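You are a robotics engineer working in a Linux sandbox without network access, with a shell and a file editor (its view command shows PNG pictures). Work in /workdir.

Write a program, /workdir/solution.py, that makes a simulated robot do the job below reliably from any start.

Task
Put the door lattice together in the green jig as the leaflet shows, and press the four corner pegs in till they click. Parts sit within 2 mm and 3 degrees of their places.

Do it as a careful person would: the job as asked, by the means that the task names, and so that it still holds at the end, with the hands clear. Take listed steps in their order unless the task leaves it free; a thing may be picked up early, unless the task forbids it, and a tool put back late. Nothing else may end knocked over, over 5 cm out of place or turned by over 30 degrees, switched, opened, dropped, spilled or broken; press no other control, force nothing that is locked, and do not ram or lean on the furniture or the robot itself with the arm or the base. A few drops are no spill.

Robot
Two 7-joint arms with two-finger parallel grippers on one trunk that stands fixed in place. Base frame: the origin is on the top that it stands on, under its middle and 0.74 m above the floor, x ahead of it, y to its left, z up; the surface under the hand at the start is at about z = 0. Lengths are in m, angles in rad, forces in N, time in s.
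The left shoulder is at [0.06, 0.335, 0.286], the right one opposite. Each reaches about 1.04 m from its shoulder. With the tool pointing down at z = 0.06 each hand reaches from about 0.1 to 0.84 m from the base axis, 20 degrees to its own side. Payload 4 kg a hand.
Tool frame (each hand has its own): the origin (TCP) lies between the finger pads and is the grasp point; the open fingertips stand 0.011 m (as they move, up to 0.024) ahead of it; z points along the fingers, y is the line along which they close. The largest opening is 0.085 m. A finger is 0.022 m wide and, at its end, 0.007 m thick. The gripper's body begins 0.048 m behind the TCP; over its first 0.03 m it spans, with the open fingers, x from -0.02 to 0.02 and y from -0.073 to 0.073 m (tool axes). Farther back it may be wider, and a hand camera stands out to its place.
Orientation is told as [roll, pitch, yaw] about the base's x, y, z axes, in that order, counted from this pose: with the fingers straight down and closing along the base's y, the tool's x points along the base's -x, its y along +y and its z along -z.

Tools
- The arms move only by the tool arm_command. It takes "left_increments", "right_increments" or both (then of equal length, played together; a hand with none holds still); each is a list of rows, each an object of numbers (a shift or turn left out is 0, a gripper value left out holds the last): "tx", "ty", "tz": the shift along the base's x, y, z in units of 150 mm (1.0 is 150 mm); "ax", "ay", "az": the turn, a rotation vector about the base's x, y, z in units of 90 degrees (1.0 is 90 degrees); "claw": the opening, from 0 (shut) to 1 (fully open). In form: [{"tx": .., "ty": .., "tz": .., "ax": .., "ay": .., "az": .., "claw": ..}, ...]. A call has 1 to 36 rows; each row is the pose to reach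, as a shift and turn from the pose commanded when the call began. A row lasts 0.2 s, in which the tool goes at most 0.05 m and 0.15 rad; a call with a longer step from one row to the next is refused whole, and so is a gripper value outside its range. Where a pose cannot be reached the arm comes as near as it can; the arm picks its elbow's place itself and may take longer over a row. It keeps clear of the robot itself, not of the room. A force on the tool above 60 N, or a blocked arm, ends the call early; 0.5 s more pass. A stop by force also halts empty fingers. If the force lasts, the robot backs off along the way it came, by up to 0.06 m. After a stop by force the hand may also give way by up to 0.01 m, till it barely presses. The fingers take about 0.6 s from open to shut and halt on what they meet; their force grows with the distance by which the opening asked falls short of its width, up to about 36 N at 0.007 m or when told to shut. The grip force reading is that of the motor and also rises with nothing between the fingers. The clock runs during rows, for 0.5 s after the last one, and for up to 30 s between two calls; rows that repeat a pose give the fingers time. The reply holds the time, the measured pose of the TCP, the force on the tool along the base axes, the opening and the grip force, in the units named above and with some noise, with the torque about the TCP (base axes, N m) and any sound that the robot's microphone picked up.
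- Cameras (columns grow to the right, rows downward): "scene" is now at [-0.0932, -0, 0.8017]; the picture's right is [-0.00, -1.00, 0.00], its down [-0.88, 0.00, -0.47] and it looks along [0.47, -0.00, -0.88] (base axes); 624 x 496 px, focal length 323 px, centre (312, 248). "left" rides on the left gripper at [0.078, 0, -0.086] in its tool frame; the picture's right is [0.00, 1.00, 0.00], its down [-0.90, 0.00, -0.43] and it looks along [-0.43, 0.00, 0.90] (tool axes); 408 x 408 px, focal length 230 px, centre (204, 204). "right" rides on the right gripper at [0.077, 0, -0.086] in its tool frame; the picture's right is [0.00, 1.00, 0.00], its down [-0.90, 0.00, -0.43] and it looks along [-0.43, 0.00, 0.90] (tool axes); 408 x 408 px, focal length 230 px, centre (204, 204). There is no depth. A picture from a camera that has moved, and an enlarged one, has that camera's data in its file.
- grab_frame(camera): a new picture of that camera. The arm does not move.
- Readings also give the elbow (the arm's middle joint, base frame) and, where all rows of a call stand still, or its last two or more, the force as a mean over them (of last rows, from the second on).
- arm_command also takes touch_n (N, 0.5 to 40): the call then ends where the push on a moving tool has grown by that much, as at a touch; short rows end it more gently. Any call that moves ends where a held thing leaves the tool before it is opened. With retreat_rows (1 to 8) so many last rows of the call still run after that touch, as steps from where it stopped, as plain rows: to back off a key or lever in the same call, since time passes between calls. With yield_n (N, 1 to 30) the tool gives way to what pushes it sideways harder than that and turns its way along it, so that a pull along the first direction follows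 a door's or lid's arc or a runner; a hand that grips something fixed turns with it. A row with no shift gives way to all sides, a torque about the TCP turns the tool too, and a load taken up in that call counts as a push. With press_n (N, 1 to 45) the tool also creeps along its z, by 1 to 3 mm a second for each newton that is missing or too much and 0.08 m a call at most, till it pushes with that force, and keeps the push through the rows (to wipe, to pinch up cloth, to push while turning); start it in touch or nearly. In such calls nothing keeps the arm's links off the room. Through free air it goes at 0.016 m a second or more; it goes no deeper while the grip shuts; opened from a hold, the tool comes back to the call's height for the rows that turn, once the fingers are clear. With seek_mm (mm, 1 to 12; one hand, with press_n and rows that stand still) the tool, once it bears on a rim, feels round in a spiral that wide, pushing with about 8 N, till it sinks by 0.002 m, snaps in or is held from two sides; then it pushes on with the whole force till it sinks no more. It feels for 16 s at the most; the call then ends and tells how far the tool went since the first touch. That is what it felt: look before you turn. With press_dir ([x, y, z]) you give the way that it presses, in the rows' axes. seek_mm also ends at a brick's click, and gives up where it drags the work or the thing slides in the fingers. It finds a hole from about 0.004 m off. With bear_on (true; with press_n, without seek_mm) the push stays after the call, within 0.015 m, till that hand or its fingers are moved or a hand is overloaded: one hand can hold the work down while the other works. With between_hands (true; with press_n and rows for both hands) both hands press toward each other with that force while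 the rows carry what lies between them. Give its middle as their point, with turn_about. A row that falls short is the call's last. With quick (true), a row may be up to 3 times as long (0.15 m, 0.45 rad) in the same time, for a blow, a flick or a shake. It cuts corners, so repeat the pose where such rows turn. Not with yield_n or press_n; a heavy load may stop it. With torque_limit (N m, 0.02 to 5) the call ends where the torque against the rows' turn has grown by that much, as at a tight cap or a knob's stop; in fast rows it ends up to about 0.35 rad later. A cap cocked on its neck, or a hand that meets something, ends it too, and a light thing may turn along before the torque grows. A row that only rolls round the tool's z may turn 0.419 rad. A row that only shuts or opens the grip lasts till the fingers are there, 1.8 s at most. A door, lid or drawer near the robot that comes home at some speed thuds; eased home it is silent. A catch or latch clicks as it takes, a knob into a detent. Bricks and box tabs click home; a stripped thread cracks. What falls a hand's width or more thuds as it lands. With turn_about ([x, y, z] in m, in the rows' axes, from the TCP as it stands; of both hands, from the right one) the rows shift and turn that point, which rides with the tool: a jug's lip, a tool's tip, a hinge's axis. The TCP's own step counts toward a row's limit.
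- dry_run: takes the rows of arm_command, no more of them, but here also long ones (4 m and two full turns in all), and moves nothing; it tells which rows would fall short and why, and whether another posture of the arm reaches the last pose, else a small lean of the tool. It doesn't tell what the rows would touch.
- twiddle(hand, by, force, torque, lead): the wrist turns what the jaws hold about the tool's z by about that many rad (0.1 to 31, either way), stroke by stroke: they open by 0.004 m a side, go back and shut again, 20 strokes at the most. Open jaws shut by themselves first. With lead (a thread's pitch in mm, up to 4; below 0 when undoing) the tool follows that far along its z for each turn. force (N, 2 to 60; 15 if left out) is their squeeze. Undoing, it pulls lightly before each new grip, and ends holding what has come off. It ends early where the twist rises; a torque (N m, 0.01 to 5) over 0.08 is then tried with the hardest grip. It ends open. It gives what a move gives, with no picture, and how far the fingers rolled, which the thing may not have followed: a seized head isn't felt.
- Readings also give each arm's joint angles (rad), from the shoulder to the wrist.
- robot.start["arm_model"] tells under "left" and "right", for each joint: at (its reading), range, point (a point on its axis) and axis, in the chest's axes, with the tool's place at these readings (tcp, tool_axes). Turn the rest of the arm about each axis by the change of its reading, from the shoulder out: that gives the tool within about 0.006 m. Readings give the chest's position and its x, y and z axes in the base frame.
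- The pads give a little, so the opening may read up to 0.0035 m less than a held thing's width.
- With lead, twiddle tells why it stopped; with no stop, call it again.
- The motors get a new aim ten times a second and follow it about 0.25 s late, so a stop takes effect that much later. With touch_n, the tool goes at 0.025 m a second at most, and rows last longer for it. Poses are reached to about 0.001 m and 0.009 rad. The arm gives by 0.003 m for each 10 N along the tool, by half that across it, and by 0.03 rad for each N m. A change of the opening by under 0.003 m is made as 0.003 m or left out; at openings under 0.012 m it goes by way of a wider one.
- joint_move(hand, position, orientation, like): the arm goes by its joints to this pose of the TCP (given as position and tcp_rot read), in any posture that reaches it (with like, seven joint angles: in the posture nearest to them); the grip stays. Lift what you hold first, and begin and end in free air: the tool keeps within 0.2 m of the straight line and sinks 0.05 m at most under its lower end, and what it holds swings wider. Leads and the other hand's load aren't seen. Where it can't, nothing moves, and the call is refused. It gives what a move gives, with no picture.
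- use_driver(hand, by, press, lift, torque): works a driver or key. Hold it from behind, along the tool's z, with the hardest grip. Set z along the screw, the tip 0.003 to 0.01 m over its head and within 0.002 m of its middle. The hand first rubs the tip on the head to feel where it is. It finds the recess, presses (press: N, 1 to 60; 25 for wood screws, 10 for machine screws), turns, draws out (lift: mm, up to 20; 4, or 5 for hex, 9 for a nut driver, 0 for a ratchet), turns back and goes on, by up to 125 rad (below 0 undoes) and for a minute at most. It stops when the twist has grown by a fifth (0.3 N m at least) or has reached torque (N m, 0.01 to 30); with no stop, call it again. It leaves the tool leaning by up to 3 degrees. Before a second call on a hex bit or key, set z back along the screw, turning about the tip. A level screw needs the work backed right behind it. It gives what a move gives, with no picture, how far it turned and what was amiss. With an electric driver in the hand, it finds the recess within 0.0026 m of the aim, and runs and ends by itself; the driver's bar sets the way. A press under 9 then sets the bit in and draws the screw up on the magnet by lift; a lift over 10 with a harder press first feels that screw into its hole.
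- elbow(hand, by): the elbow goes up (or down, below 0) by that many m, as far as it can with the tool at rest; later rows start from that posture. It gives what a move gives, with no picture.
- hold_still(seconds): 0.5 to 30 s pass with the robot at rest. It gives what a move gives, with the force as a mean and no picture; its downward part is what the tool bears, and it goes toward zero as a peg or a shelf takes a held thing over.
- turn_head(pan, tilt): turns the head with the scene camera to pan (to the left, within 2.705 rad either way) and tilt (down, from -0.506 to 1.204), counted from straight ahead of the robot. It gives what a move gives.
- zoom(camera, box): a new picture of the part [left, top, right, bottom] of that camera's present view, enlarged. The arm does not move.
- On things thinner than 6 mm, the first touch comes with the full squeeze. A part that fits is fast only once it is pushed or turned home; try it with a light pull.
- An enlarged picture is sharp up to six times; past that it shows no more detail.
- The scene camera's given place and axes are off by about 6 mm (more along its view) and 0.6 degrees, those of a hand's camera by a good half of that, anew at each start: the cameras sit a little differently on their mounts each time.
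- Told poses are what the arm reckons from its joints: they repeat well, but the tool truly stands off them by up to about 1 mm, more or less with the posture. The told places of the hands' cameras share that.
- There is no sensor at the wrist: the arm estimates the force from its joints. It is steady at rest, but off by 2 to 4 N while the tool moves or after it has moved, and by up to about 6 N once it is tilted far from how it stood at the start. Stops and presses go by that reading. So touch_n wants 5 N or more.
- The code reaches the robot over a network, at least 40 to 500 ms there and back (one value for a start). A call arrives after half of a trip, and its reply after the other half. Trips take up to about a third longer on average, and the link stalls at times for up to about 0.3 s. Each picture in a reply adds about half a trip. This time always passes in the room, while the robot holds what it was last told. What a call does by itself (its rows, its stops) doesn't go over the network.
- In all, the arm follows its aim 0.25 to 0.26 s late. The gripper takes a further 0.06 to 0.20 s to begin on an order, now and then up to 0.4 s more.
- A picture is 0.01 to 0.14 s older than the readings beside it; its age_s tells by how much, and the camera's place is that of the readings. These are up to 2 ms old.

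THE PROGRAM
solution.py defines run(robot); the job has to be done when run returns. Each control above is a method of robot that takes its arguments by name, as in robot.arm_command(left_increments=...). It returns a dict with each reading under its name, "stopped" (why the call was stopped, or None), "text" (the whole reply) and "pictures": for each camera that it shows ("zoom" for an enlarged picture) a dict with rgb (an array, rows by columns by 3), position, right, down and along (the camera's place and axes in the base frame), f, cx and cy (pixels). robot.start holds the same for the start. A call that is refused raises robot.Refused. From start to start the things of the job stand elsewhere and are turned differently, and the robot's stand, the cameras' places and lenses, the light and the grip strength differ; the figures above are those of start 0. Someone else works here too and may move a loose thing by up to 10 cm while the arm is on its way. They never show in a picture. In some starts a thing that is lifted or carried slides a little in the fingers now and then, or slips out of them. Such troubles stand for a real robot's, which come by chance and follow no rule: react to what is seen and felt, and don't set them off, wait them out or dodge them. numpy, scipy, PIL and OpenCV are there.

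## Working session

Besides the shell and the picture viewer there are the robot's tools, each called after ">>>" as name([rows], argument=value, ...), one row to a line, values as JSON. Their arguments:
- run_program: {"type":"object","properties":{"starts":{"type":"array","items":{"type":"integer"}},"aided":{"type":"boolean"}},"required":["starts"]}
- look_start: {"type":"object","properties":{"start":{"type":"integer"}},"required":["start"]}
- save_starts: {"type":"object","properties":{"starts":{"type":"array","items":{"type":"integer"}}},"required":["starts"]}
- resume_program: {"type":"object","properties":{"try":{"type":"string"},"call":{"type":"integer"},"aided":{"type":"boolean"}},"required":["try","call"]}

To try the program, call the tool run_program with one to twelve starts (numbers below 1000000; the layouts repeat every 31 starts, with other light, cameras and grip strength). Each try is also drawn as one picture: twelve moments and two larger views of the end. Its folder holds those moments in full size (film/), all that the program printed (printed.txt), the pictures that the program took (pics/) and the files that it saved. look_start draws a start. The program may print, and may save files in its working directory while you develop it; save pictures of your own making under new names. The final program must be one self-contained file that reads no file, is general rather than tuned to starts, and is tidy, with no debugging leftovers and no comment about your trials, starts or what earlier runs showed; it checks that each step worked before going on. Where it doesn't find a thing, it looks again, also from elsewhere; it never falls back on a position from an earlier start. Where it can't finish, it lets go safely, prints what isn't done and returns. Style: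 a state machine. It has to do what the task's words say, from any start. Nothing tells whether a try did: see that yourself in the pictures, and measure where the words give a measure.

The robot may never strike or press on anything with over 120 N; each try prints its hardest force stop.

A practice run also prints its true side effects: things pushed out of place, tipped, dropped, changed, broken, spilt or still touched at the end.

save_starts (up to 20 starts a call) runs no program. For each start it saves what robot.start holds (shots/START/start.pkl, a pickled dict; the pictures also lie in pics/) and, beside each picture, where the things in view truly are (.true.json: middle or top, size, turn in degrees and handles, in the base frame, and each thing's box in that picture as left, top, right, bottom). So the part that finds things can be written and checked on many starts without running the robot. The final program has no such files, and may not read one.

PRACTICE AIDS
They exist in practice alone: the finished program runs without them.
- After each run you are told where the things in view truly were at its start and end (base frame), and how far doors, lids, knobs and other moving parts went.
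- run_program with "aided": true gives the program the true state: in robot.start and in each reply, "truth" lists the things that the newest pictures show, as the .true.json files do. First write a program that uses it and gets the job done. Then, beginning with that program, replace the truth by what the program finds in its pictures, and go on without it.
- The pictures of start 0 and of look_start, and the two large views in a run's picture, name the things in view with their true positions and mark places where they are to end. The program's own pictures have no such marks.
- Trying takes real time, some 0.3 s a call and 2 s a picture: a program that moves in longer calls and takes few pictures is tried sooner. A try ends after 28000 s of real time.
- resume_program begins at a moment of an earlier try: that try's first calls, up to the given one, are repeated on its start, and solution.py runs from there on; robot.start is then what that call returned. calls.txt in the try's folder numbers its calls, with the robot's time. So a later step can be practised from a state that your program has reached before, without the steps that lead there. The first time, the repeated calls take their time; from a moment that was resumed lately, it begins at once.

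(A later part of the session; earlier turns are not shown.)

View /workdir/pics/a.png

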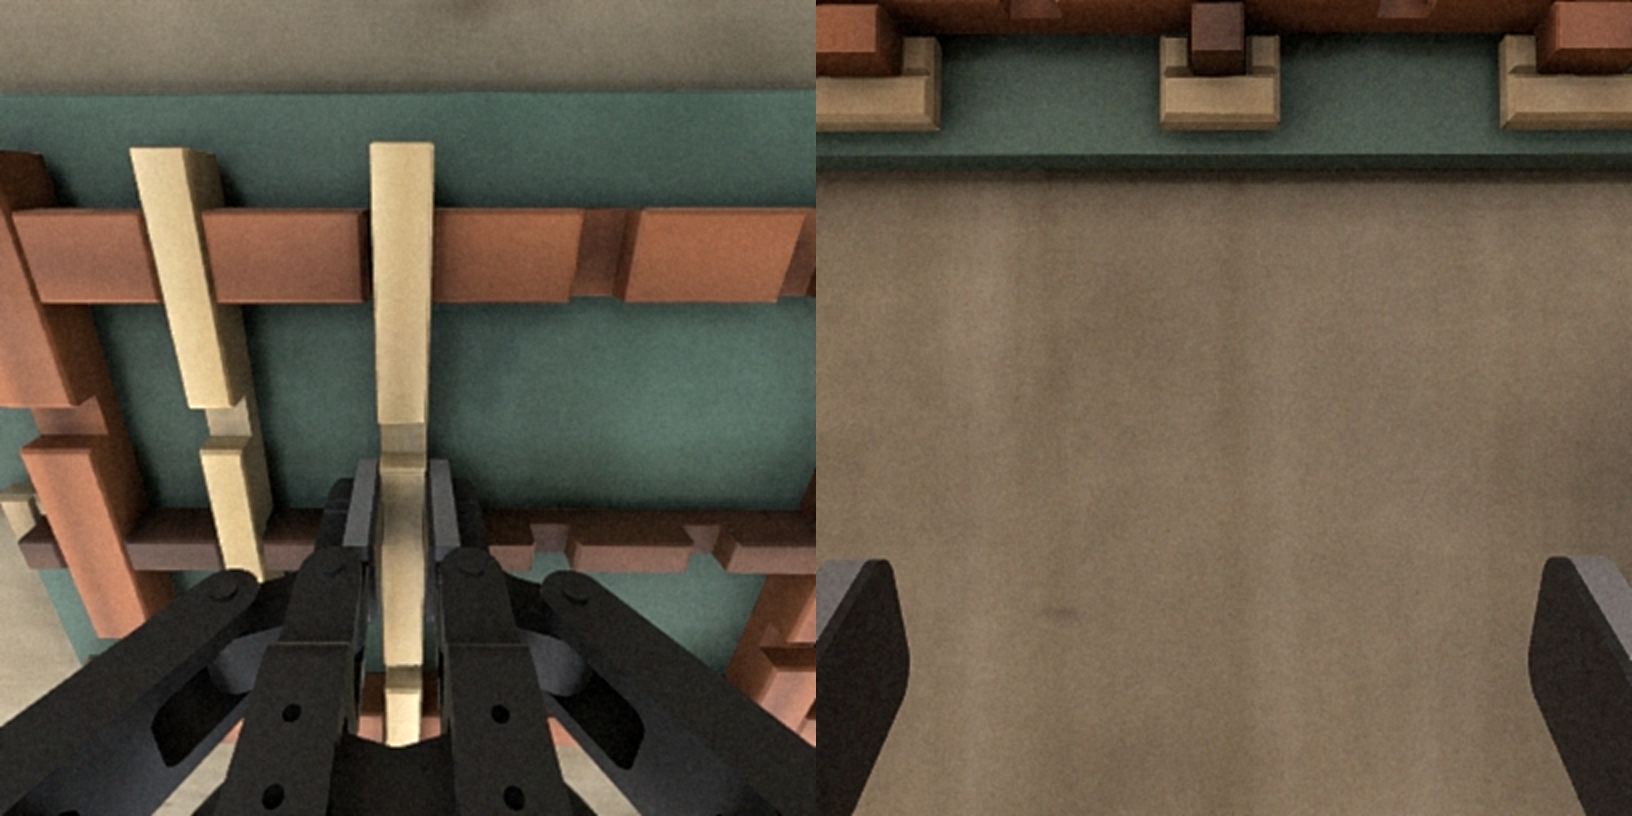

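```bash
cd /workdir && ls && wc -l src/*.py && cat build.py && cat ed.py
```

```text
build.py
dev.py
e1.py
ed.py
lib.py
o1.txt
o2.txt
o3.txt
old
pics
replay.py
rp.py
runs
sheet.py
shots
solution.py
src
start0
t1.py
t10.py
t11.py
t12.py
t13.py
t14.py
t15.py
t16.py
t17.py
t18.py
t19.py
t2.py
t20.py
t21.py
t22.py
t23.py
t24.py
t25.py
t26.py
t27.py
t28.py
t29.py
t3.py
t30.py
t31.py
t32.py
t33.py
t34.py
t35.py
t36.py
t37.py
t38.py
t39.py
t4.py
t40.py
t5.py
t6.py
t7.py
t8.py
t9.py
   155 src/a_geom.py
   173 src/b_shapes.py
   253 src/c_vision.py
   369 src/d_detect.py
   318 src/e_arm.py
   122 src/f_bench.py
   269 src/g_plan.py
   614 src/h_job.py
    59 src/z_dev.py
  2332 total
import glob,sys
final=len(sys.argv)>1 and sys.argv[1]=='final'
s=''.join(open(f).read() for f in sorted(glob.glob('/workdir/src/*.py')) if not(final and 'z_dev' in f))
if final: s=''.join(l for l in s.splitlines(True) if '#DEV' not in l)
open('/workdir/solution.py','w').write(s); compile(s,'solution.py','exec'); print(len(s.splitlines()),'lines')
def sub(f,a,b,n=1):
    f='/workdir/src/'+f; s=open(f).read(); assert s.count(a)>=1,(f,a)
    if n==1: assert s.count(a)==1,(f,a,s.count(a))
    open(f,'w').write(s.replace(a,b))
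def between(f,a,b,new):
    f='/workdir/src/'+f; s=open(f).read(); i=s.index(a); j=s.index(b,i) if b else len(s); open(f,'w').write(s[:i]+new+s[j:])
```

```bash
cd /workdir && cat src/h_job.py
```

```text
# ---------------------------------------------------------------- the job

MOST_TRIES = 30
HEAD_POSES = ((0.0, 1.086), (0.0, 0.9), (0.35, 1.0), (-0.35, 1.0))
CALIBRATION_POSES = ((200, 0, 0.1, 0.22), (110, 20, 0.12, 0.2), (20, 0, -0.06, 0.22), (60, 0, -0.08, 0.12))
SEARCH_SPOTS = [np.array([x, side * y, 0])
                for x, y in ((0.2, 0.5), (0.42, 0.45), (0.5, 0.15), (0.2, 0.17), (0.02, 0.55)) for side in (-1, 1)]


class Job:
    """The state machine: each state is a method that returns the next one. It begins at prepare and ends at finish."""

    def __init__(self, robot):
        self.rig = Rig(robot)
        self.arm, self.bench, self.setup = self.rig.arms[0], None, self.prepare
        self.errand = self.deliver = self.place = self.goal = self.gripped = self.due = None
        self.first_views, self.confirmed, self.suspects, self.searches = [], [], [], None
        self.laid, self.missed = [], []
        self.tries = self.presses = self.inspections = 0

    def run(self):
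        # A picture or a plan that cannot be worked out is a setback like any other.
        setbacks = (Trouble, self.rig.robot.Refused, ValueError, IndexError, cv2.error)
        state = self.prepare
        state = load_state(self) or state  #DEV
        while state != self.finish:
            log('STATE', state.__name__, 't %.0f' % self.rig.readings['t'], 'tries', self.tries)  #DEV
            try:
                state = state()
            except setbacks as trouble:
                print(f"Setback: {trouble}")
                log('TROUBLE', trouble, '' if isinstance(trouble, Trouble) else __import__('traceback').format_exc())  #DEV
                self.suspects += getattr(trouble, "spots", [])
                self.tries += 1
                state = self.recover if self.tries <= MOST_TRIES else self.finish
        self.finish()

    # -- moves and looks

    def park(self, arm):
        if apart(arm.tool, arm.parking) > 0.02:
            self.travel(arm, arm.parking, FULL_GAP, alone=False)
            if abs(arm.read("joint angles")[2]) > 0.3:
                arm.repose(arm.parking)

    def travel(self, arm, goal, gap=None, alone=True):
        """Take a hand to a pose in free air; if it is to work alone, the other one is parked first."""
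        if alone:
            self.park(self.rig.other(arm))
        poses = route(arm, goal, self.bench)
        dev_drop(self, arm, poses)  #DEV
        stopped = arm.play(poses, gap) if poses else "no way leads there"
        log('   travel', arm.name, goal[:3, 3] * 1000, angles_of(goal) / DEG, len(poses or []), 'miss %.1f' % (apart(arm.tool, goal) * 1000), stopped)  #DEV
        if stopped or apart(arm.tool, goal) > 4 * MM:
            arm.mishaps.append(goal)
            raise Trouble(f"the {arm.name} hand did not get to its pose ({stopped or 'out of reach'})")

    def look(self, points, offsets, yaw, first=None):
        """A picture of the points by a hand that can see them all, as a list that is empty if neither can."""
        first = first or self.arm
        for arm in (first, self.rig.other(first)):
            for tool in itertools.islice(vantages(arm, points, offsets, yaw, self.bench.walls), 6):
                self.park(self.rig.other(arm))
                if route(arm, tool, self.bench):
                    self.travel(arm, tool, FULL_GAP)
                    arm.straighten()
                    return [arm.view()]
        return []

    def look_at_patch(self, spot, half, offsets):
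        arm = max(self.rig.arms, key=lambda arm: arm.side * spot[1])
        patch = [(spot[0] + dx, spot[1] + dy, 0) for dx in (-half, half) for dy in (-half, half)]
        return self.look(patch, np.array(offsets), arm.side * 150 * DEG, arm)

    def sight_lattice(self, points, across):
        """Views of points of the lattice from two sides, each with the jig's pose in it."""
        yaw = angles_of(self.arm.tool)[0]
        views = [view for side in (1, -1) for view in self.look(points, [0.2 * UP + side * 0.11 * across], yaw)]
        return self.bench.sightings(views)

    def tool_goal(self, lift=0.0):
        return shifted(self.bench.jig @ self.goal @ inverse(self.arm.held.pose), UP * lift)

    def bring(self, goals, lift=0.0):
        """Take the held thing to that much above the easiest goal to which a way leads. Returns that goal, or None."""
        arm = self.arm
        self.park(self.rig.other(arm))
        for _ in range(8):
            _, goal = best_goal(arm, arm.tool, arm.held, arm.gap, goals, self.bench.everything)
            if goal is None:
                break
            tool = shifted(goal @ inverse(arm.held.pose), UP * lift)
            if route(arm, tool, self.bench):
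                self.travel(arm, tool)
                return goal
            log('   no way', tool[:3, 3] * 1000, angles_of(tool) / DEG)  #DEV
            arm.mishaps.append(shifted(tool, -UP * lift))
            goals = [other for other in goals if other is not goal]
        return None

    def peg_has_turned(self, view, limit=0.06):
        """Whether the held peg has turned in the fingers beyond the limit; it is then taken to sit as it is seen."""
        arm, head, leeway = self.arm, pose((0, 0, PEG_HEAD / 2 * MM)), ([1.5 * MM, MM, 2 * MM, 0.01, 0.1, 0], 5 * MM)
        start = arm.load[0].pose
        peg, _ = refine(arm.load[0], [view], self.bench.built, *leeway)
        log('   turned', (turn_of(inverse(start) @ peg.pose), peg.quality))  #DEV
        if peg.quality > 0.6 and abs(turn_of(inverse(start) @ peg.pose)[1]) < limit:
            return False
        guesses = [Thing("peg", start @ head @ pose(turn=(0, k / 4, 0)) @ inverse(head)) for k in range(-4, 5)]
        peg = likeliest(guesses, [view], self.bench.built, *leeway)
        arm.held = peg.seen_from(inverse(arm.tool)) if peg else arm.held
        return True

    def measure_held(self, view):
        """Fit the held part to a view from its hand. False if it has slid too far to go on with."""
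        arm, start = self.arm, self.gripped
        if start.kind == "peg" and self.peg_has_turned(view):
            return False
        into = inverse(view.eye) @ arm.tool
        sight = Sight(view, start.body, lambda values: into @ moved(start.pose, values), self.bench.built)
        free = fit([sight], [4 * MM, 1.5 * MM, 3 * MM, 0.01, 0.06, 0.015], (8 * MM, 4 * MM, 2 * MM, MM))
        spread = ([MM, 1.5 * MM, MM, 0.01, 0.04, 0.01] if start.kind == "peg"
                  else [4 * MM, 1.5 * MM, 0.4 * MM, 0.005, 0.005, 0.015])
        result = fit([sight], spread, (6 * MM, 3 * MM, 1.5 * MM, 0.8 * MM))
        log('   free', free.values * 1000, free.doubt * 1000, '%.2f' % free.support, free.count)  #DEV
        log('   held', result.values * 1000, result.doubt * 1000, '%.2f' % result.support, result.count)  #DEV
        slid = abs(free.values[2]) > 4 * MM or abs(free.values[4]) > (0.15 if start.kind == "peg" else 0.06)
        arm.held = Thing(start.kind, moved(start.pose, free.values if slid else result.values))
        show(view, arm.load, 'held')  #DEV
        return not slid and result.support > 0.6 and result.doubt[0] < 1.5 * MM

    def on_top(self, point):
        """Choose the hand that can best set its shut fingertips, or their lower edge, on a point. Returns its pose."""
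        options = []
        for arm, turn, tilt in itertools.product(self.rig.arms, range(-150, 181, 30), (0, 14, -14, 25, -25)):
            tool = pinch(point, angles_of(arm.tool)[0] + turn * DEG, tilt * DEG, 0, 0, -np.sign(tilt) * FINGER_HALF)
            cost = arm.effort(tool) + abs(turn) / 200 + abs(tilt) / 15 + 0.7 * (arm is not self.arm)
            options.append((cost, arm, tool))
        _, self.arm, tool = min(options, key=lambda option: option[0])
        return tool

    def tops(self, place):
        """The points at which a part that is in its place can be pressed."""
        part = place.seen_from(self.bench.jig)
        if part.kind == "peg":
            return [part.middle + UP * PEG_HEAD * MM]
        return part.spine(-0.044, 2) + UP * HEIGHT / 2 * MM

    def press_down(self, place, forces):
        """Press a part with the shut fingertips, with one force after the other, and once more after a click."""
        clicks = self.rig.clicks
        for point in self.tops(place):
            tool, arm = self.on_top(point), self.arm
            through = shifted(tool, -0.03 * UP)
            self.travel(arm, shifted(tool, UP * 0.02), 0.0)
            for force in forces:
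                if self.rig.clicks == clicks:
                    arm.lower(through, force, 0.003)
                    log('   press', force, (arm.tool[:3, 3] - tool[:3, 3]) * 1000, arm.read('contact_force'), self.rig.clicks)  #DEV
            if self.rig.clicks > clicks:
                arm.lower(through, 28, 0.003)
                log('   seated', (arm.tool[:3, 3] - tool[:3, 3]) * 1000, arm.read('contact_force'), self.rig.clicks)  #DEV
            arm.line(tool @ pose((0, 0, -0.045)))

    def accept(self):
        """Count the place as filled. The state that checks it stays due till the part has passed or failed."""
        self.bench.filled.append(self.place)
        self.due, self.presses = self.press_peg if self.place.kind == "peg" else self.check, 0

    def leave(self):
        """Let go of the part in its place, and go on to check it."""
        self.arm.let_go(self.arm.gap + RELEASE)
        self.accept()
        self.arm.rise(0.04)
        return self.due

    def reject(self):
        """Count the place of the part last put in as empty again."""
        self.bench.filled.remove(self.place)
        self.due = None

    def succeed(self):
        self.tries, self.searches, self.due, self.laid = 0, None, None, []
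        for arm in self.rig.arms:
            arm.mishaps, arm.holds = [], []
        return self.choose

    # -- states: getting to know the table

    def prepare(self):
        """Clear the head's view, and find the jig and the leaflet."""
        for arm in self.rig.arms:
            arm.repose(arm.parking)
        for pan, tilt in HEAD_POSES:
            self.rig.call("turn_head", pan=pan, tilt=tilt)
            self.first_views = self.rig.scene_views()
            learn_table_colour(self.first_views)
            jig = find_jig(self.first_views)
            leaflet = jig is not None and find_leaflet(self.first_views, jig)
            if leaflet:
                self.bench, self.setup = Bench(jig, self.rig.posts + [leaflet]), self.calibrate
                return self.calibrate
        raise Trouble("the jig and the leaflet were not found")

    def calibrate(self):
        """Learn from the jig how each camera sits on its mount."""
        bench = self.bench
        for arm in self.rig.arms:
            views = []
            for yaw, tilt, aside, height in CALIBRATION_POSES:
                tool = stance(bench.jig[:3, 3] + [0, arm.side * aside, height], arm.side * yaw * DEG, tilt * DEG)
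                self.park(self.rig.other(arm))
                if route(arm, tool, bench):
                    self.travel(arm, tool, FULL_GAP)
                    views.append(arm.view())
            if len(views) < 2:
                raise Trouble(f"the {arm.name} hand cannot get over the jig")
            learn_table_colour(views)
            jig, result = calibrate(views, bench.jig)
            log('   calib', jig[:3, 3] * 1000, '%.4f' % heading(jig), result.values[:6] * 1000, result.doubt * 1000, result.support)  #DEV
            if result.support < 0.5:
                raise Trouble(f"the {arm.name} camera does not show the jig clearly")
            bench.calibrated = bench.jig = jig
        calibrate(self.first_views, bench.jig, hold_jig=True)
        bench.update(self.first_views)
        log('   loose', *map(desc, bench.loose))  #DEV
        self.setup = None
        return self.choose

    def survey(self):
        """Look over the whole table from the head."""
        for arm in self.rig.arms:
            self.park(arm)
        views = self.rig.scene_views()
        self.bench.update(views)
        self.confirmed = []
        log('   loose', *map(desc, self.bench.loose))  #DEV
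        for view in views: show(view, self.bench.loose, 'survey')  #DEV
        return self.choose

    def search(self):
        """A part is missing: look from the head, then with the hands at one patch of the table after the other."""
        if self.searches is None:
            self.searches = [(spot, False) for spot in SEARCH_SPOTS]
            self.searches += [(spot, True) for spot in [self.bench.jig[:3, 3]] + SEARCH_SPOTS]
            return self.survey
        if not self.searches:
            print(f"No {NAMES[self.bench.open_places()[0].kind]} was found that can be taken.")
            return self.finish
        spot, from_all_sides = self.searches.pop(0)
        if from_all_sides:
            self.suspects.append(spot)
            return self.comb
        views = self.look_at_patch(spot, 0.1, [(0.05, 0, 0.3), (0.15, 0, 0.3)])
        self.confirmed = self.bench.update(views) if views else []
        log('   seen', *map(desc, self.confirmed))  #DEV
        for view in views: show(view, self.bench.loose, 'search')  #DEV
        return self.choose

    def comb(self):
        """Look from four sides at a spot where a part may lie astray, or may have got into its place after all."""
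        bench, spot = self.bench, self.suspects[0]
        views = [view for dx, dy in ((1, 0), (0, 1), (-1, 0), (0, -1))
                 for view in self.look_at_patch(spot, 0.11, [(0.1 * dx, 0.11 * dy, 0.27)])]
        self.suspects.pop(0)
        if self.place in bench.open_places() and math.dist(self.place.seen_from(bench.jig).middle[:2], spot[:2]) < 0.1:
            aside, proud = bench.measure(self.place, bench.sightings(views))
            if aside < 2 * MM and proud < (14 if self.place.kind == "peg" else 1.5) * MM:
                self.suspects.clear()
                self.accept()
                return self.due
        if len(views) > 1:
            bench.jig = bench.calibrated
            bench.track(views)
            self.confirmed = find_astray(views, spot, bench.everything)
            bench.loose += self.confirmed
            log('   astray', spot * 1000, len(views), *map(desc, self.confirmed))  #DEV
            for view in views: show(view, bench.loose, 'comb')  #DEV
            elsewhere = [other for other in self.suspects if math.dist(other[:2], spot[:2]) > 0.08]
            self.suspects = [] if self.confirmed else elsewhere
        return self.choose

    # -- states: fetching a part

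    def ways_to_fetch(self, parts, places):
        """Errands, each with the state after the grip, that bring a part in: straight, or by way of the table."""
        bench, arms = self.bench, self.rig.arms
        ways = [(errand, self.carry) for thing in parts if (errand := errand_into(bench, arms, thing, places))]
        if not any(errand.cost < 3 for errand, _ in ways):
            for thing in parts:
< truncated lines 293-331 >
...lf.inspect
        if not ways:
            return self.open_up if strays else self.search
        self.errand, self.deliver = min(ways, key=lambda way: way[0].cost - (way[0].thing in self.confirmed))
        self.arm, self.place = self.errand.arm, self.errand.place
        log('   errand', self.arm.name, desc(self.errand.thing), self.deliver.__name__, self.place and self.place.middle * 1000, 'cost %.2f open %.0f' % (self.errand.cost, self.errand.opening * 1000), angles_of(self.errand.grasp.tool) / DEG, (inverse(self.errand.grasp.tool) @ self.errand.thing.pose)[:3, 3] * 1000)  #DEV
        return self.take if self.errand.thing in self.confirmed else self.approach

    def open_up(self):
        """The fingers have no room round a stray: have a lattice bar beside it taken out, or leave it be."""
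        bench, stray = self.bench, self.bench.strays[0]
        bars, bare = [place for place in bench.filled if place in bench.steps[3] + bench.steps[4]], copy.copy(bench)
        bare.filled = [place for place in bench.filled if place not in bars]
        if bars and best_errand(bare, self.rig.arms, stray, goals_on_table(bench, stray)):
            bars.sort(key=lambda bar: clearance(stray.corners, [bar.seen_from(bench.jig)], 1.0))
            bar = min(bars, key=lambda bar: bar.kind == "pale")
            bench.filled.remove(bar)
            bench.loose.append(bar.seen_from(bench.jig))
        else:
            print(f"A {NAMES[stray.kind]} lies where it cannot be taken.")
            bench.loose.remove(stray)
            bench.walls.append(stray)
        return self.choose

    def approach(self):
        """Look at the chosen part and its neighbours, a bar from its side."""
        self.tries += 1
        thing = self.errand.thing
        aside = np.cross(UP, thing.pose[:3, 0]) * 0.1 if thing.kind in BARS else flat(0, 0, 0, self.tries)[:3, 0] * 0.02
        height = UP * (0.24 + 0.03 * (self.tries % 3))
        views = self.look(thing.spine(0.015), [height + aside, height - aside], angles_of(self.errand.grasp.tool)[0])
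        self.confirmed = self.bench.update(views) if views else [thing]
        if thing.aloft and not any(other.aloft for other in self.confirmed):
            self.suspects.append(thing.middle)
        log('   seen', *map(desc, self.confirmed))  #DEV
        for view in views: show(view, self.bench.loose, 'approach')  #DEV
        return self.choose

    def take(self):
        """Look once more from just above the part, go down round it and grip it."""
        arm, errand, thing, self.confirmed = self.arm, self.errand, self.errand.thing, []
        others = [other for other in self.bench.everything if other is not thing]
        up = thing.upward if thing.kind in BARS else UP
        self.travel(arm, shifted(errand.grasp.tool, up * 0.03), errand.opening)
        view = arm.view(thing.corners)
        fresh, result = follow(thing, [view], others)
        log('   pre', result.values * 1000, result.doubt * 1000, '%.2f' % result.support, result.count)  #DEV
        show(view, [fresh], 'take')  #DEV
        if result.support > 0.6 and (not self.place or result.doubt[:2].max() < 1.5 * MM):
            tool = fresh.pose @ inverse(thing.pose) @ errand.grasp.tool
            if room_to_take(self.bench, thing, tool, errand.opening) < errand.room - 0.7 * MM:
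                thing.pose, self.confirmed = fresh.pose, [thing]
                self.tries += 1
                return self.choose
            arm.settle(shifted(tool, up * 0.018), 0.5 * MM)
            above = arm.lower(tool, 10)
            log('   down', above * 1000, apart(arm.tool, tool) * 1000, arm.read('contact_force'))  #DEV
            if above < 2 * MM and arm.take(fresh, errand.grasp.width, errand.opening):
                self.bench.loose.remove(thing)
                self.gripped = arm.held
                return self.deliver
            for either in self.rig.arms:
                either.mishaps.append(tool)
            arm.rise(0.04)
        elif self.tries > 2:
            arm.mishaps.append(errand.grasp.tool)
        if thing.aloft:
            self.bench.loose.remove(thing)
            raise Trouble(f"a {NAMES[thing.kind]} does not lie as it seemed to", [thing.middle])
        return self.approach

    def hand_over(self):
        """Hold the bar out aslant, and have the other hand take it by its other two faces."""
        bench, giver, taker = self.bench, self.arm, self.rig.other(self.arm)
        if self.bring(goals_to_pass(bench, giver, giver.upright_load, bench.open_places()[0])) is None:
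            return self.lay_down
        grasp = grasp_to_take_over(taker, giver.load[0], giver.tool, bench.everything)
        if grasp is None:
            return self.lay_down
        opening = grasp.width + PASSING_PLAY
        self.travel(taker, grasp.tool @ pose((0, 0, -0.05)), opening, alone=False)
        view = taker.view()
        spread = [5 * MM, 2 * MM, 2 * MM, 0.01, 0.04, 0.04]
        bar, result = refine(giver.load[0], [view], giver.outfit[:1], spread, 9 * MM)
        log('   pass', result.values * 1000, result.doubt * 1000, '%.2f' % result.support, result.count)  #DEV
        show(view, [bar], 'pass')  #DEV
        tool = bar.pose @ inverse(giver.load[0].pose) @ grasp.tool
        if result.support > 0.5 and not taker.line(tool, 0.008, touch_n=12) and taker.take(bar, grasp.width, opening):
            giver.let_go(giver.gap + PASSING_PLAY)
            giver.back_off(0.06)
            self.arm = taker
        else:
            taker.back_off(0.06)
        return self.lay_down

    def lay_down(self):
        """Lay the held part on a free spot of the table, to take it afresh from there."""
        arm, bench, thing = self.arm, self.bench, self.arm.upright_load
        goal = self.bring(handy_goals(bench, self.rig.arms, thing, bench.open_places()), 0.03)
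        if goal is None:
            untried = [goal for goal in goals_on_table(bench, thing)
                       if goal[0, 3] > 0.27 and all(apart(goal, earlier) > 0.03 for earlier in self.laid)]
            goal = self.bring(untried, 0.03)
        if goal is None:
            as_held = shifted(thing.pose, UP * (5 * MM - thing.corners[:, 2].min()))
            goal = self.bring(free_poses(bench, thing, as_held), 0.03)
        if goal is None:
            raise Trouble("there is no free spot on the table")
        self.laid.append(goal)
        above = arm.lower(shifted(goal @ inverse(arm.held.pose), -4 * MM * UP), 7)
        log('   laid', above * 1000, arm.read('contact_force'))  #DEV
        bench.loose.append(laid_flat(Thing(thing.kind, goal)))
        arm.let_go(arm.gap + 2 * RELEASE)
        arm.rise(0.04)
        if above > 0.012:
            self.suspects.append(goal[:3, 3])
        return self.choose

    # -- states: putting a part in

    def carry(self):
        """Bring the part high over its place, and see how it and the jig stand to the hand's camera."""
        arm, bench, place = self.arm, self.bench, self.place
        goal = self.bring([bench.jig @ goal for goal in goals_in_jig(place)], 0.065 if place.kind in BARS else 0.045)
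        if goal is None:
            return self.lay_down
        self.goal = inverse(bench.jig) @ goal
        view = arm.view() if place.kind in BARS else self.view_of_hole()
        if not self.measure_held(view):
            return self.lay_down
        bench.locate_jig(view, arm.load, mark=bench.stile_under(place) if place.kind == "peg" else None)
        return self.seat if place.kind in BARS else self.insert

    def seat(self):
        """Aim from just above the place, lower the bar into its notches and let go."""
        arm = self.arm
        if hand_room(self.tool_goal(), arm.gap + RELEASE, self.bench.built) < MM:
            return self.lay_down
        arm.settle(self.tool_goal(0.026), MM)
        view = arm.view()
        if not self.measure_held(view):
            return self.lay_down
        self.bench.locate_jig(view, arm.load, 0.25)
        arm.settle(self.tool_goal(0.022))
        for sway in (0.8 * MM, 1.4 * MM, 2 * MM, 0):
            above = arm.lower(self.tool_goal(-3 * MM), 12) - 3 * MM
            log('   seat', above * 1000, (arm.tool[:3, 3] - self.tool_goal()[:3, 3]) * 1000, arm.read('contact_force'), arm.read('wrist_torque'))  #DEV
            if above < 1.5 * MM or not sway:
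                break
            # The bar rides on a chamfer: circle with a light push till it slips in.
            arm.play([shifted(self.tool_goal(above - 4 * MM), sway * flat(0, 0, 0, turn)[:3, 0])
                      for turn in np.arange(12) * 60 * DEG] + [self.tool_goal(above - 2 * MM)])
        if above > 4 * MM:
            arm.rise(0.04)
            raise Trouble(f"a {NAMES[self.place.kind]} does not go into its place", [arm.load[0].middle])
        return self.leave()

    def check(self):
        """See from both sides that the bar lies flush in its place; press it down if it stands proud."""
        place, placed = self.place, self.place.seen_from(self.bench.jig)
        sightings = self.sight_lattice(placed.spine(0.01), np.cross(UP, placed.pose[:3, 0]))
        aside, proud = self.bench.measure(place, sightings)
        if aside < 2.5 * MM and proud < (2.2 if self.presses else 1.5) * MM:
            return self.succeed()
        if aside < 2.5 * MM and proud < 0.01 and self.presses < 2:
            self.presses += 1
            self.press_down(place, [10 + 10 * self.presses])
            return self.check
        self.reject()
        raise Trouble(f"a {NAMES[place.kind]} does not lie in its place", [placed.middle])

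    def view_of_hole(self):
        parts = self.arm.load + [self.place.seen_from(self.bench.jig)]
        return self.arm.view(np.vstack([part.corners for part in parts]))

    def insert(self):
        """Aim the peg's tip at its hole, start it in and let go. Feel for a hole that has been missed before."""
        arm, bench = self.arm, self.bench

        def depth():
            return PEG_START - (arm.tool[2, 3] - self.tool_goal()[2, 3])

        arm.settle(self.tool_goal(PEG_START + 0.014), 0.5 * MM)
        bench.locate_jig(self.view_of_hole(), arm.load, 0.5, bench.stile_under(self.place))
        arm.settle(self.tool_goal(PEG_START + 3 * MM))
        arm.lower(self.tool_goal(), 7, 0.003)
        log('   insert', depth() * 1000, (arm.tool[:3, 3] - self.tool_goal()[:3, 3]) * 1000, arm.read('contact_force'))  #DEV
        if depth() < 2 * MM and self.place in self.missed:
            arm.play([arm.tool] * 3, press_n=8, seek_mm=3, press_dir=[0, 0, -1])
            log('   seek', depth() * 1000, arm.rig.readings['stopped'])  #DEV
            if self.peg_has_turned(self.view_of_hole(), 0.35):
                arm.rise(0.03)
                raise Trouble("a peg has turned in the fingers")
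        for force in (12, 18):
            if 2 * MM < depth() < 6 * MM:
                arm.lower(shifted(arm.tool, UP * (depth() - PEG_START - 4 * MM)), force, 0.002)
                log('   deeper', depth() * 1000, (arm.tool[:3, 3] - self.tool_goal()[:3, 3]) * 1000, arm.read('contact_force'))  #DEV
        if depth() < 4 * MM:
            self.missed.append(self.place)
            arm.rise(0.03)
            raise Trouble("a peg does not go into its hole")
        return self.leave()

    def gauge_peg(self):
        """How far the peg is off its hole and how far it stands proud, seen from over it or else from two sides."""
        bench, view = self.bench, self.view_of_hole()
        bench.locate_jig(view, mark=bench.stile_under(self.place))
        errors = bench.measure(self.place, [(view, bench.jig)])
        if max(errors) == math.inf:
            errors = bench.measure(self.place, self.sight_lattice(self.tops(self.place), bench.jig[:3, 0]))
        return errors

    def press_peg(self):
        """Press the peg, harder and harder, till it clicks and is seen to be home."""
        tool, clicks = self.on_top(self.tops(self.place)[0]), self.rig.clicks
        self.travel(self.arm, tool @ pose((0, 0, -0.045)), 0.0)
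        for turn, forces in enumerate(((14, 28, 40), (40, None), (None,), ())):
            aside, proud = self.gauge_peg()
            if proud < 1.8 * MM and (self.rig.clicks > clicks or turn > 1):
                return self.succeed()
            if aside > 2.5 * MM or not forces:
                break
            self.press_down(self.place, forces)
        self.arm.mishaps.append(tool)
        self.reject()
        raise Trouble("a peg is not home in its hole", self.tops(self.place))

    # -- states: mishaps and the end

    def recover(self):
        """Get the hands clear and empty, and look again."""
        for arm in self.rig.arms:
            if arm.cramped:
                arm.unwind()
            elif arm.tool[2, 3] < 0.09:
                arm.rise(0.04)
            if arm.held:
                self.arm = arm
                return self.lay_down
        return self.setup or self.due or (self.comb if self.suspects else self.survey)

    def faults(self):
        """The filled places whose parts are not seen to be home, from four sides."""
        jig = self.bench.jig
        corners = carry(jig, [(x, y, 0.03) for x in (-0.14, 0.14) for y in (-0.11, 0.11)])
        sightings = self.sight_lattice(corners, jig[:3, 0]) + self.sight_lattice(corners, jig[:3, 1])
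        return [place for place in self.bench.filled if max(self.bench.measure(place, sightings)) > 2.2 * MM]

    def inspect(self):
        """Look over the finished lattice, press down what stands proud, and fetch a top bar that has come out."""
        faults = self.faults()
        for place in faults:
            self.press_down(place, [30])
        faults = faults and self.faults()
        for place in faults:
            self.bench.filled.remove(place)
        self.inspections += 1
        if faults and self.inspections < 3 and all(place in self.bench.steps[4] for place in faults):
            self.suspects += [place.seen_from(self.bench.jig).middle for place in faults]
            return self.comb
        return self.finish

    def finish(self):
        """Let go safely, clear the hands, and tell what is not done."""
        for arm in sorted(self.rig.arms, key=lambda arm: not arm.held):
            with contextlib.suppress(Trouble, self.rig.robot.Refused):
                if arm.held:
                    arm.lower(shifted(arm.tool, -UP * (arm.load[0].corners[:, 2].min() + 3 * MM)), 7)
                    arm.let_go(arm.gap + RELEASE)
                    arm.rise(0.05)
                if self.bench:
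                    self.park(arm)
        if self.due:
            self.reject()
        wanted = (self.bench or Bench(None, [])).wanted
        if wanted:
            print("Not in place:", ", ".join(f"{wanted.count(kind)} x {NAMES[kind]}" for kind in dict.fromkeys(wanted)))
        else:
            print("The lattice is together and its pegs are home.")


def run(robot):
    robot = dev_wrap(robot)  #DEV
    Job(robot).run()
```

```bash
cd /workdir && sed -n 288,335p src/h_job.py; cat src/f_bench.py
```

```text
        """Errands, each with the state after the grip, that bring a part in: straight, or by way of the table."""
        bench, arms = self.bench, self.rig.arms
        ways = [(errand, self.carry) for thing in parts if (errand := errand_into(bench, arms, thing, places))]
        if not any(errand.cost < 3 for errand, _ in ways):
            for thing in parts:
                errand = best_errand(bench, arms, thing, handy_goals(bench, arms, thing, places))
                if not errand and thing.kind == "peg":
                    errand = best_errand(bench, arms, thing, goals_on_table(bench, thing))
                if errand:
                    errand.cost += 2.5
                    ways.append((errand, self.lay_down))
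        return ways

    def ways_to_turn(self, bars, place):
        """Errands that turn a bar which has the wrong side up by passing it from hand to hand."""
        ways = []
        for bar, arm in itertools.product(bars, self.rig.arms):
            if not right_way_up(bar, place):
                if errand := best_errand(self.bench, [arm], bar, goals_to_pass(self.bench, arm, bar, place)):
                    errand.cost += 4 * abs(bar.pose[2, 2])
                    ways.append((errand, self.hand_over))
        return ways

    def choose(self):
        """Pick the next part, the hand and the grasp. Whatever lies astray is dealt with first."""
        save_state(self)  #DEV
        bench, strays = self.bench, self.bench.strays
        bench.jig = bench.calibrated
        places = [place for k, place in enumerate(bench.open_places()) if k == 0 or place.kind == "peg"]
        if self.tries > MOST_TRIES:
            return self.finish
        if self.suspects:
            return self.comb
        if strays:
            ways = self.ways_to_fetch(strays, places) if len(strays) == 1 else []
            if not ways and (errand := best_errand(bench, self.rig.arms, strays[0], goals_on_table(bench, strays[0]))):
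                ways = [(errand, self.lay_down)]
        elif places:
            parts = [thing for thing in bench.loose if thing.kind == places[0].kind]
            ways = self.ways_to_fetch(parts, places)
            if not ways and (len(parts) >= bench.wanted.count(places[0].kind) or self.searches == []):
                ways = self.ways_to_turn(parts, places[0])
        else:
            return self.inspect
        if not ways:
            return self.open_up if strays else self.search
        self.errand, self.deliver = min(ways, key=lambda way: way[0].cost - (way[0].thing in self.confirmed))
        self.arm, self.place = self.errand.arm, self.errand.place


# ---------------------------------------------------------------- what is known of the table

def share_seen(points, views, others=()):
    return np.any([view.shows(view.project(points)) & ~view.hidden(points, others) for view in views], axis=0).mean()


def shown_well(thing, views, others):
    """Whether the views show a thing whole and, for a bar, far enough from the side to tell where its notches are."""
    across = np.cross(UP, thing.pose[:3, 0])
    aslant = [view for view in views
              if thing.kind not in BARS or abs(unit(view.eye[:3, 3] - thing.middle) @ across) > 0.2]
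    ends = thing.spine(5 * MM if thing.kind in BARS else 0) + UP * 5 * MM
    return bool(aslant) and share_seen(ends, aslant, others) == 1


class Bench:
    """The jig, the places in it that are filled, what lies loose, and what stands in the way.

    calibrated is the jig's pose for all cameras; jig is that pose, or one that suits the latest close view.
    """

    def __init__(self, jig, walls):
        self.calibrated, self.jig, self.walls = jig, jig, walls
        self.steps, self.filled, self.loose = lattice_places(), [], []

    @property
    def built(self):
        return jig_things(self.jig) + [place.seen_from(self.jig) for place in self.filled]

    @property
    def everything(self):
        return self.walls + self.built + self.loose

    @property
    def strays(self):
        """The loose things that lie on the jig or on each other, the highest first."""
        return sorted((thing for thing in self.loose if thing.aloft), key=lambda thing: -thing.middle[2])

    @property
    def wanted(self):
        """The kinds of all the parts that are not in yet."""
        return [place.kind for step in self.steps for place in step if place not in self.filled]

    def open_places(self):
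        """The empty places of the first step that is not complete."""
        for step in self.steps:
            places = [place for place in step if place not in self.filled]
            if places:
                return places
        return []

    def track(self, views):
        """Follow the loose things that the views show, and forget those that have gone. Returns those still there."""
        fixed, kept, there = self.walls + self.built, [], []
        for thing in self.loose:
            if share_seen(thing.spine(), views, fixed) < 0.3:
                kept.append(thing)
                continue
            fresh, result = follow(thing, views, fixed + [other for other in self.loose if other is not thing])
            if result.support > 0.55:
                there.append(fresh if result.doubt[:2].max() < MM else thing)
        self.loose = kept + there
        return there

    def update(self, views):
        """Bring the loose things up to date where the views show the table. Returns those that they show well."""
        fixed = self.walls + self.built
        tracked = [thing for thing in self.track(views) if shown_well(thing, views, fixed)]
        kept = [thing for thing in self.loose if thing.aloft or thing not in tracked]
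        found = find_loose(views, fixed + kept)
        found += [thing for thing in tracked if not thing.aloft and clearance(thing.spine(-4 * MM), found) > 2 * MM]
        self.loose = kept + found
        return [thing for thing in self.loose
                if thing in tracked or (thing in found and shown_well(thing, views, fixed))]

    def locate_jig(self, view, others=(), doubt=1.0, mark=None):
        """Fit the jig, or a part in it as a mark, to a view from a hand, so that its pose suits that camera there."""
        into, parts = inverse(view.eye), jig_things(np.eye(4)) + self.filled

        def sight(part):
            rest = [other.seen_from(self.jig) for other in parts if other is not part] + self.loose + list(others)
            return Sight(view, part.body, lambda values: into @ moved(self.jig, values) @ part.pose, rest)

        spread = doubt * np.array([2 * MM, 2 * MM, 0.7 * MM, 0.002, 0.002, 0.01])
        result = fit([sight(part) for part in ([mark] if mark else parts[:2])], spread, (5 * MM * doubt, 2 * MM, MM),
                     spread * [2, 2, 0, 0, 0, 0] if mark else None)
        log('   jig', result.values * 1000, result.doubt * 1000, '%.2f' % result.support, result.count)  #DEV
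        if result.support > 0.5:
            seen = moved(self.jig, result.values)
            self.jig = flat(*seen[:3, 3], heading(seen))
        show(view, self.built + list(others), 'jig')  #DEV
        return result.support > 0.5

    def sightings(self, views):
        """The views that show the jig, each with the jig's pose in it."""
        return [(view, self.jig) for view in views if self.locate_jig(view)]

    def stile_under(self, place):
        stiles = [part for part in self.filled if part.kind == "stile"]
        return min(stiles, key=lambda stile: abs(stile.middle[0] - place.middle[0]))

    def measure(self, place, sightings):
        """How far the part of a place is off sideways and how far it stands proud (inf if it is not seen there)."""
        def sight(view, jig):
            into = inverse(view.eye) @ jig
            rest = [part.seen_from(jig) for part in jig_things(np.eye(4)) + self.filled if part is not place]
            return Sight(view, place.body, lambda values: into @ moved(start, values), rest + self.loose)

        if place.kind == "peg":
            start = shifted(place.pose, UP * 6 * MM)
            spread, search = [0.4 * MM, 0.4 * MM, 6 * MM, 0.03, 0.03, FIXED], [0, 0, 9 * MM, 0, 0, 0]
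        else:
            start, tip = place.pose, np.abs(place.pose[1::-1, 0])
            spread, search = [2 * MM, 2 * MM, 4 * MM, *(0.003 + 0.03 * tip), 0.02], None
        result = fit([sight(*sighting) for sighting in sightings], spread, (8 * MM, 4 * MM, 2 * MM, MM), search)
        seen = Thing(place.kind, moved(start, result.values), result.support)
        log('   measure', place.kind, place.middle * 1000, (seen.spine(0, 2) - place.spine(0, 2)).ravel() * 1000, result.doubt * 1000, '%.2f' % result.support, result.count)  #DEV
        for view, jig in sightings: show(view, [seen.seen_from(jig)], 'measure')  #DEV
        error = seen.spine(0, 2) - place.spine(0, 2)
        return (np.abs(error[:, :2]).max(), error[:, 2].max()) if result.support > 0.6 else (math.inf, math.inf)
```

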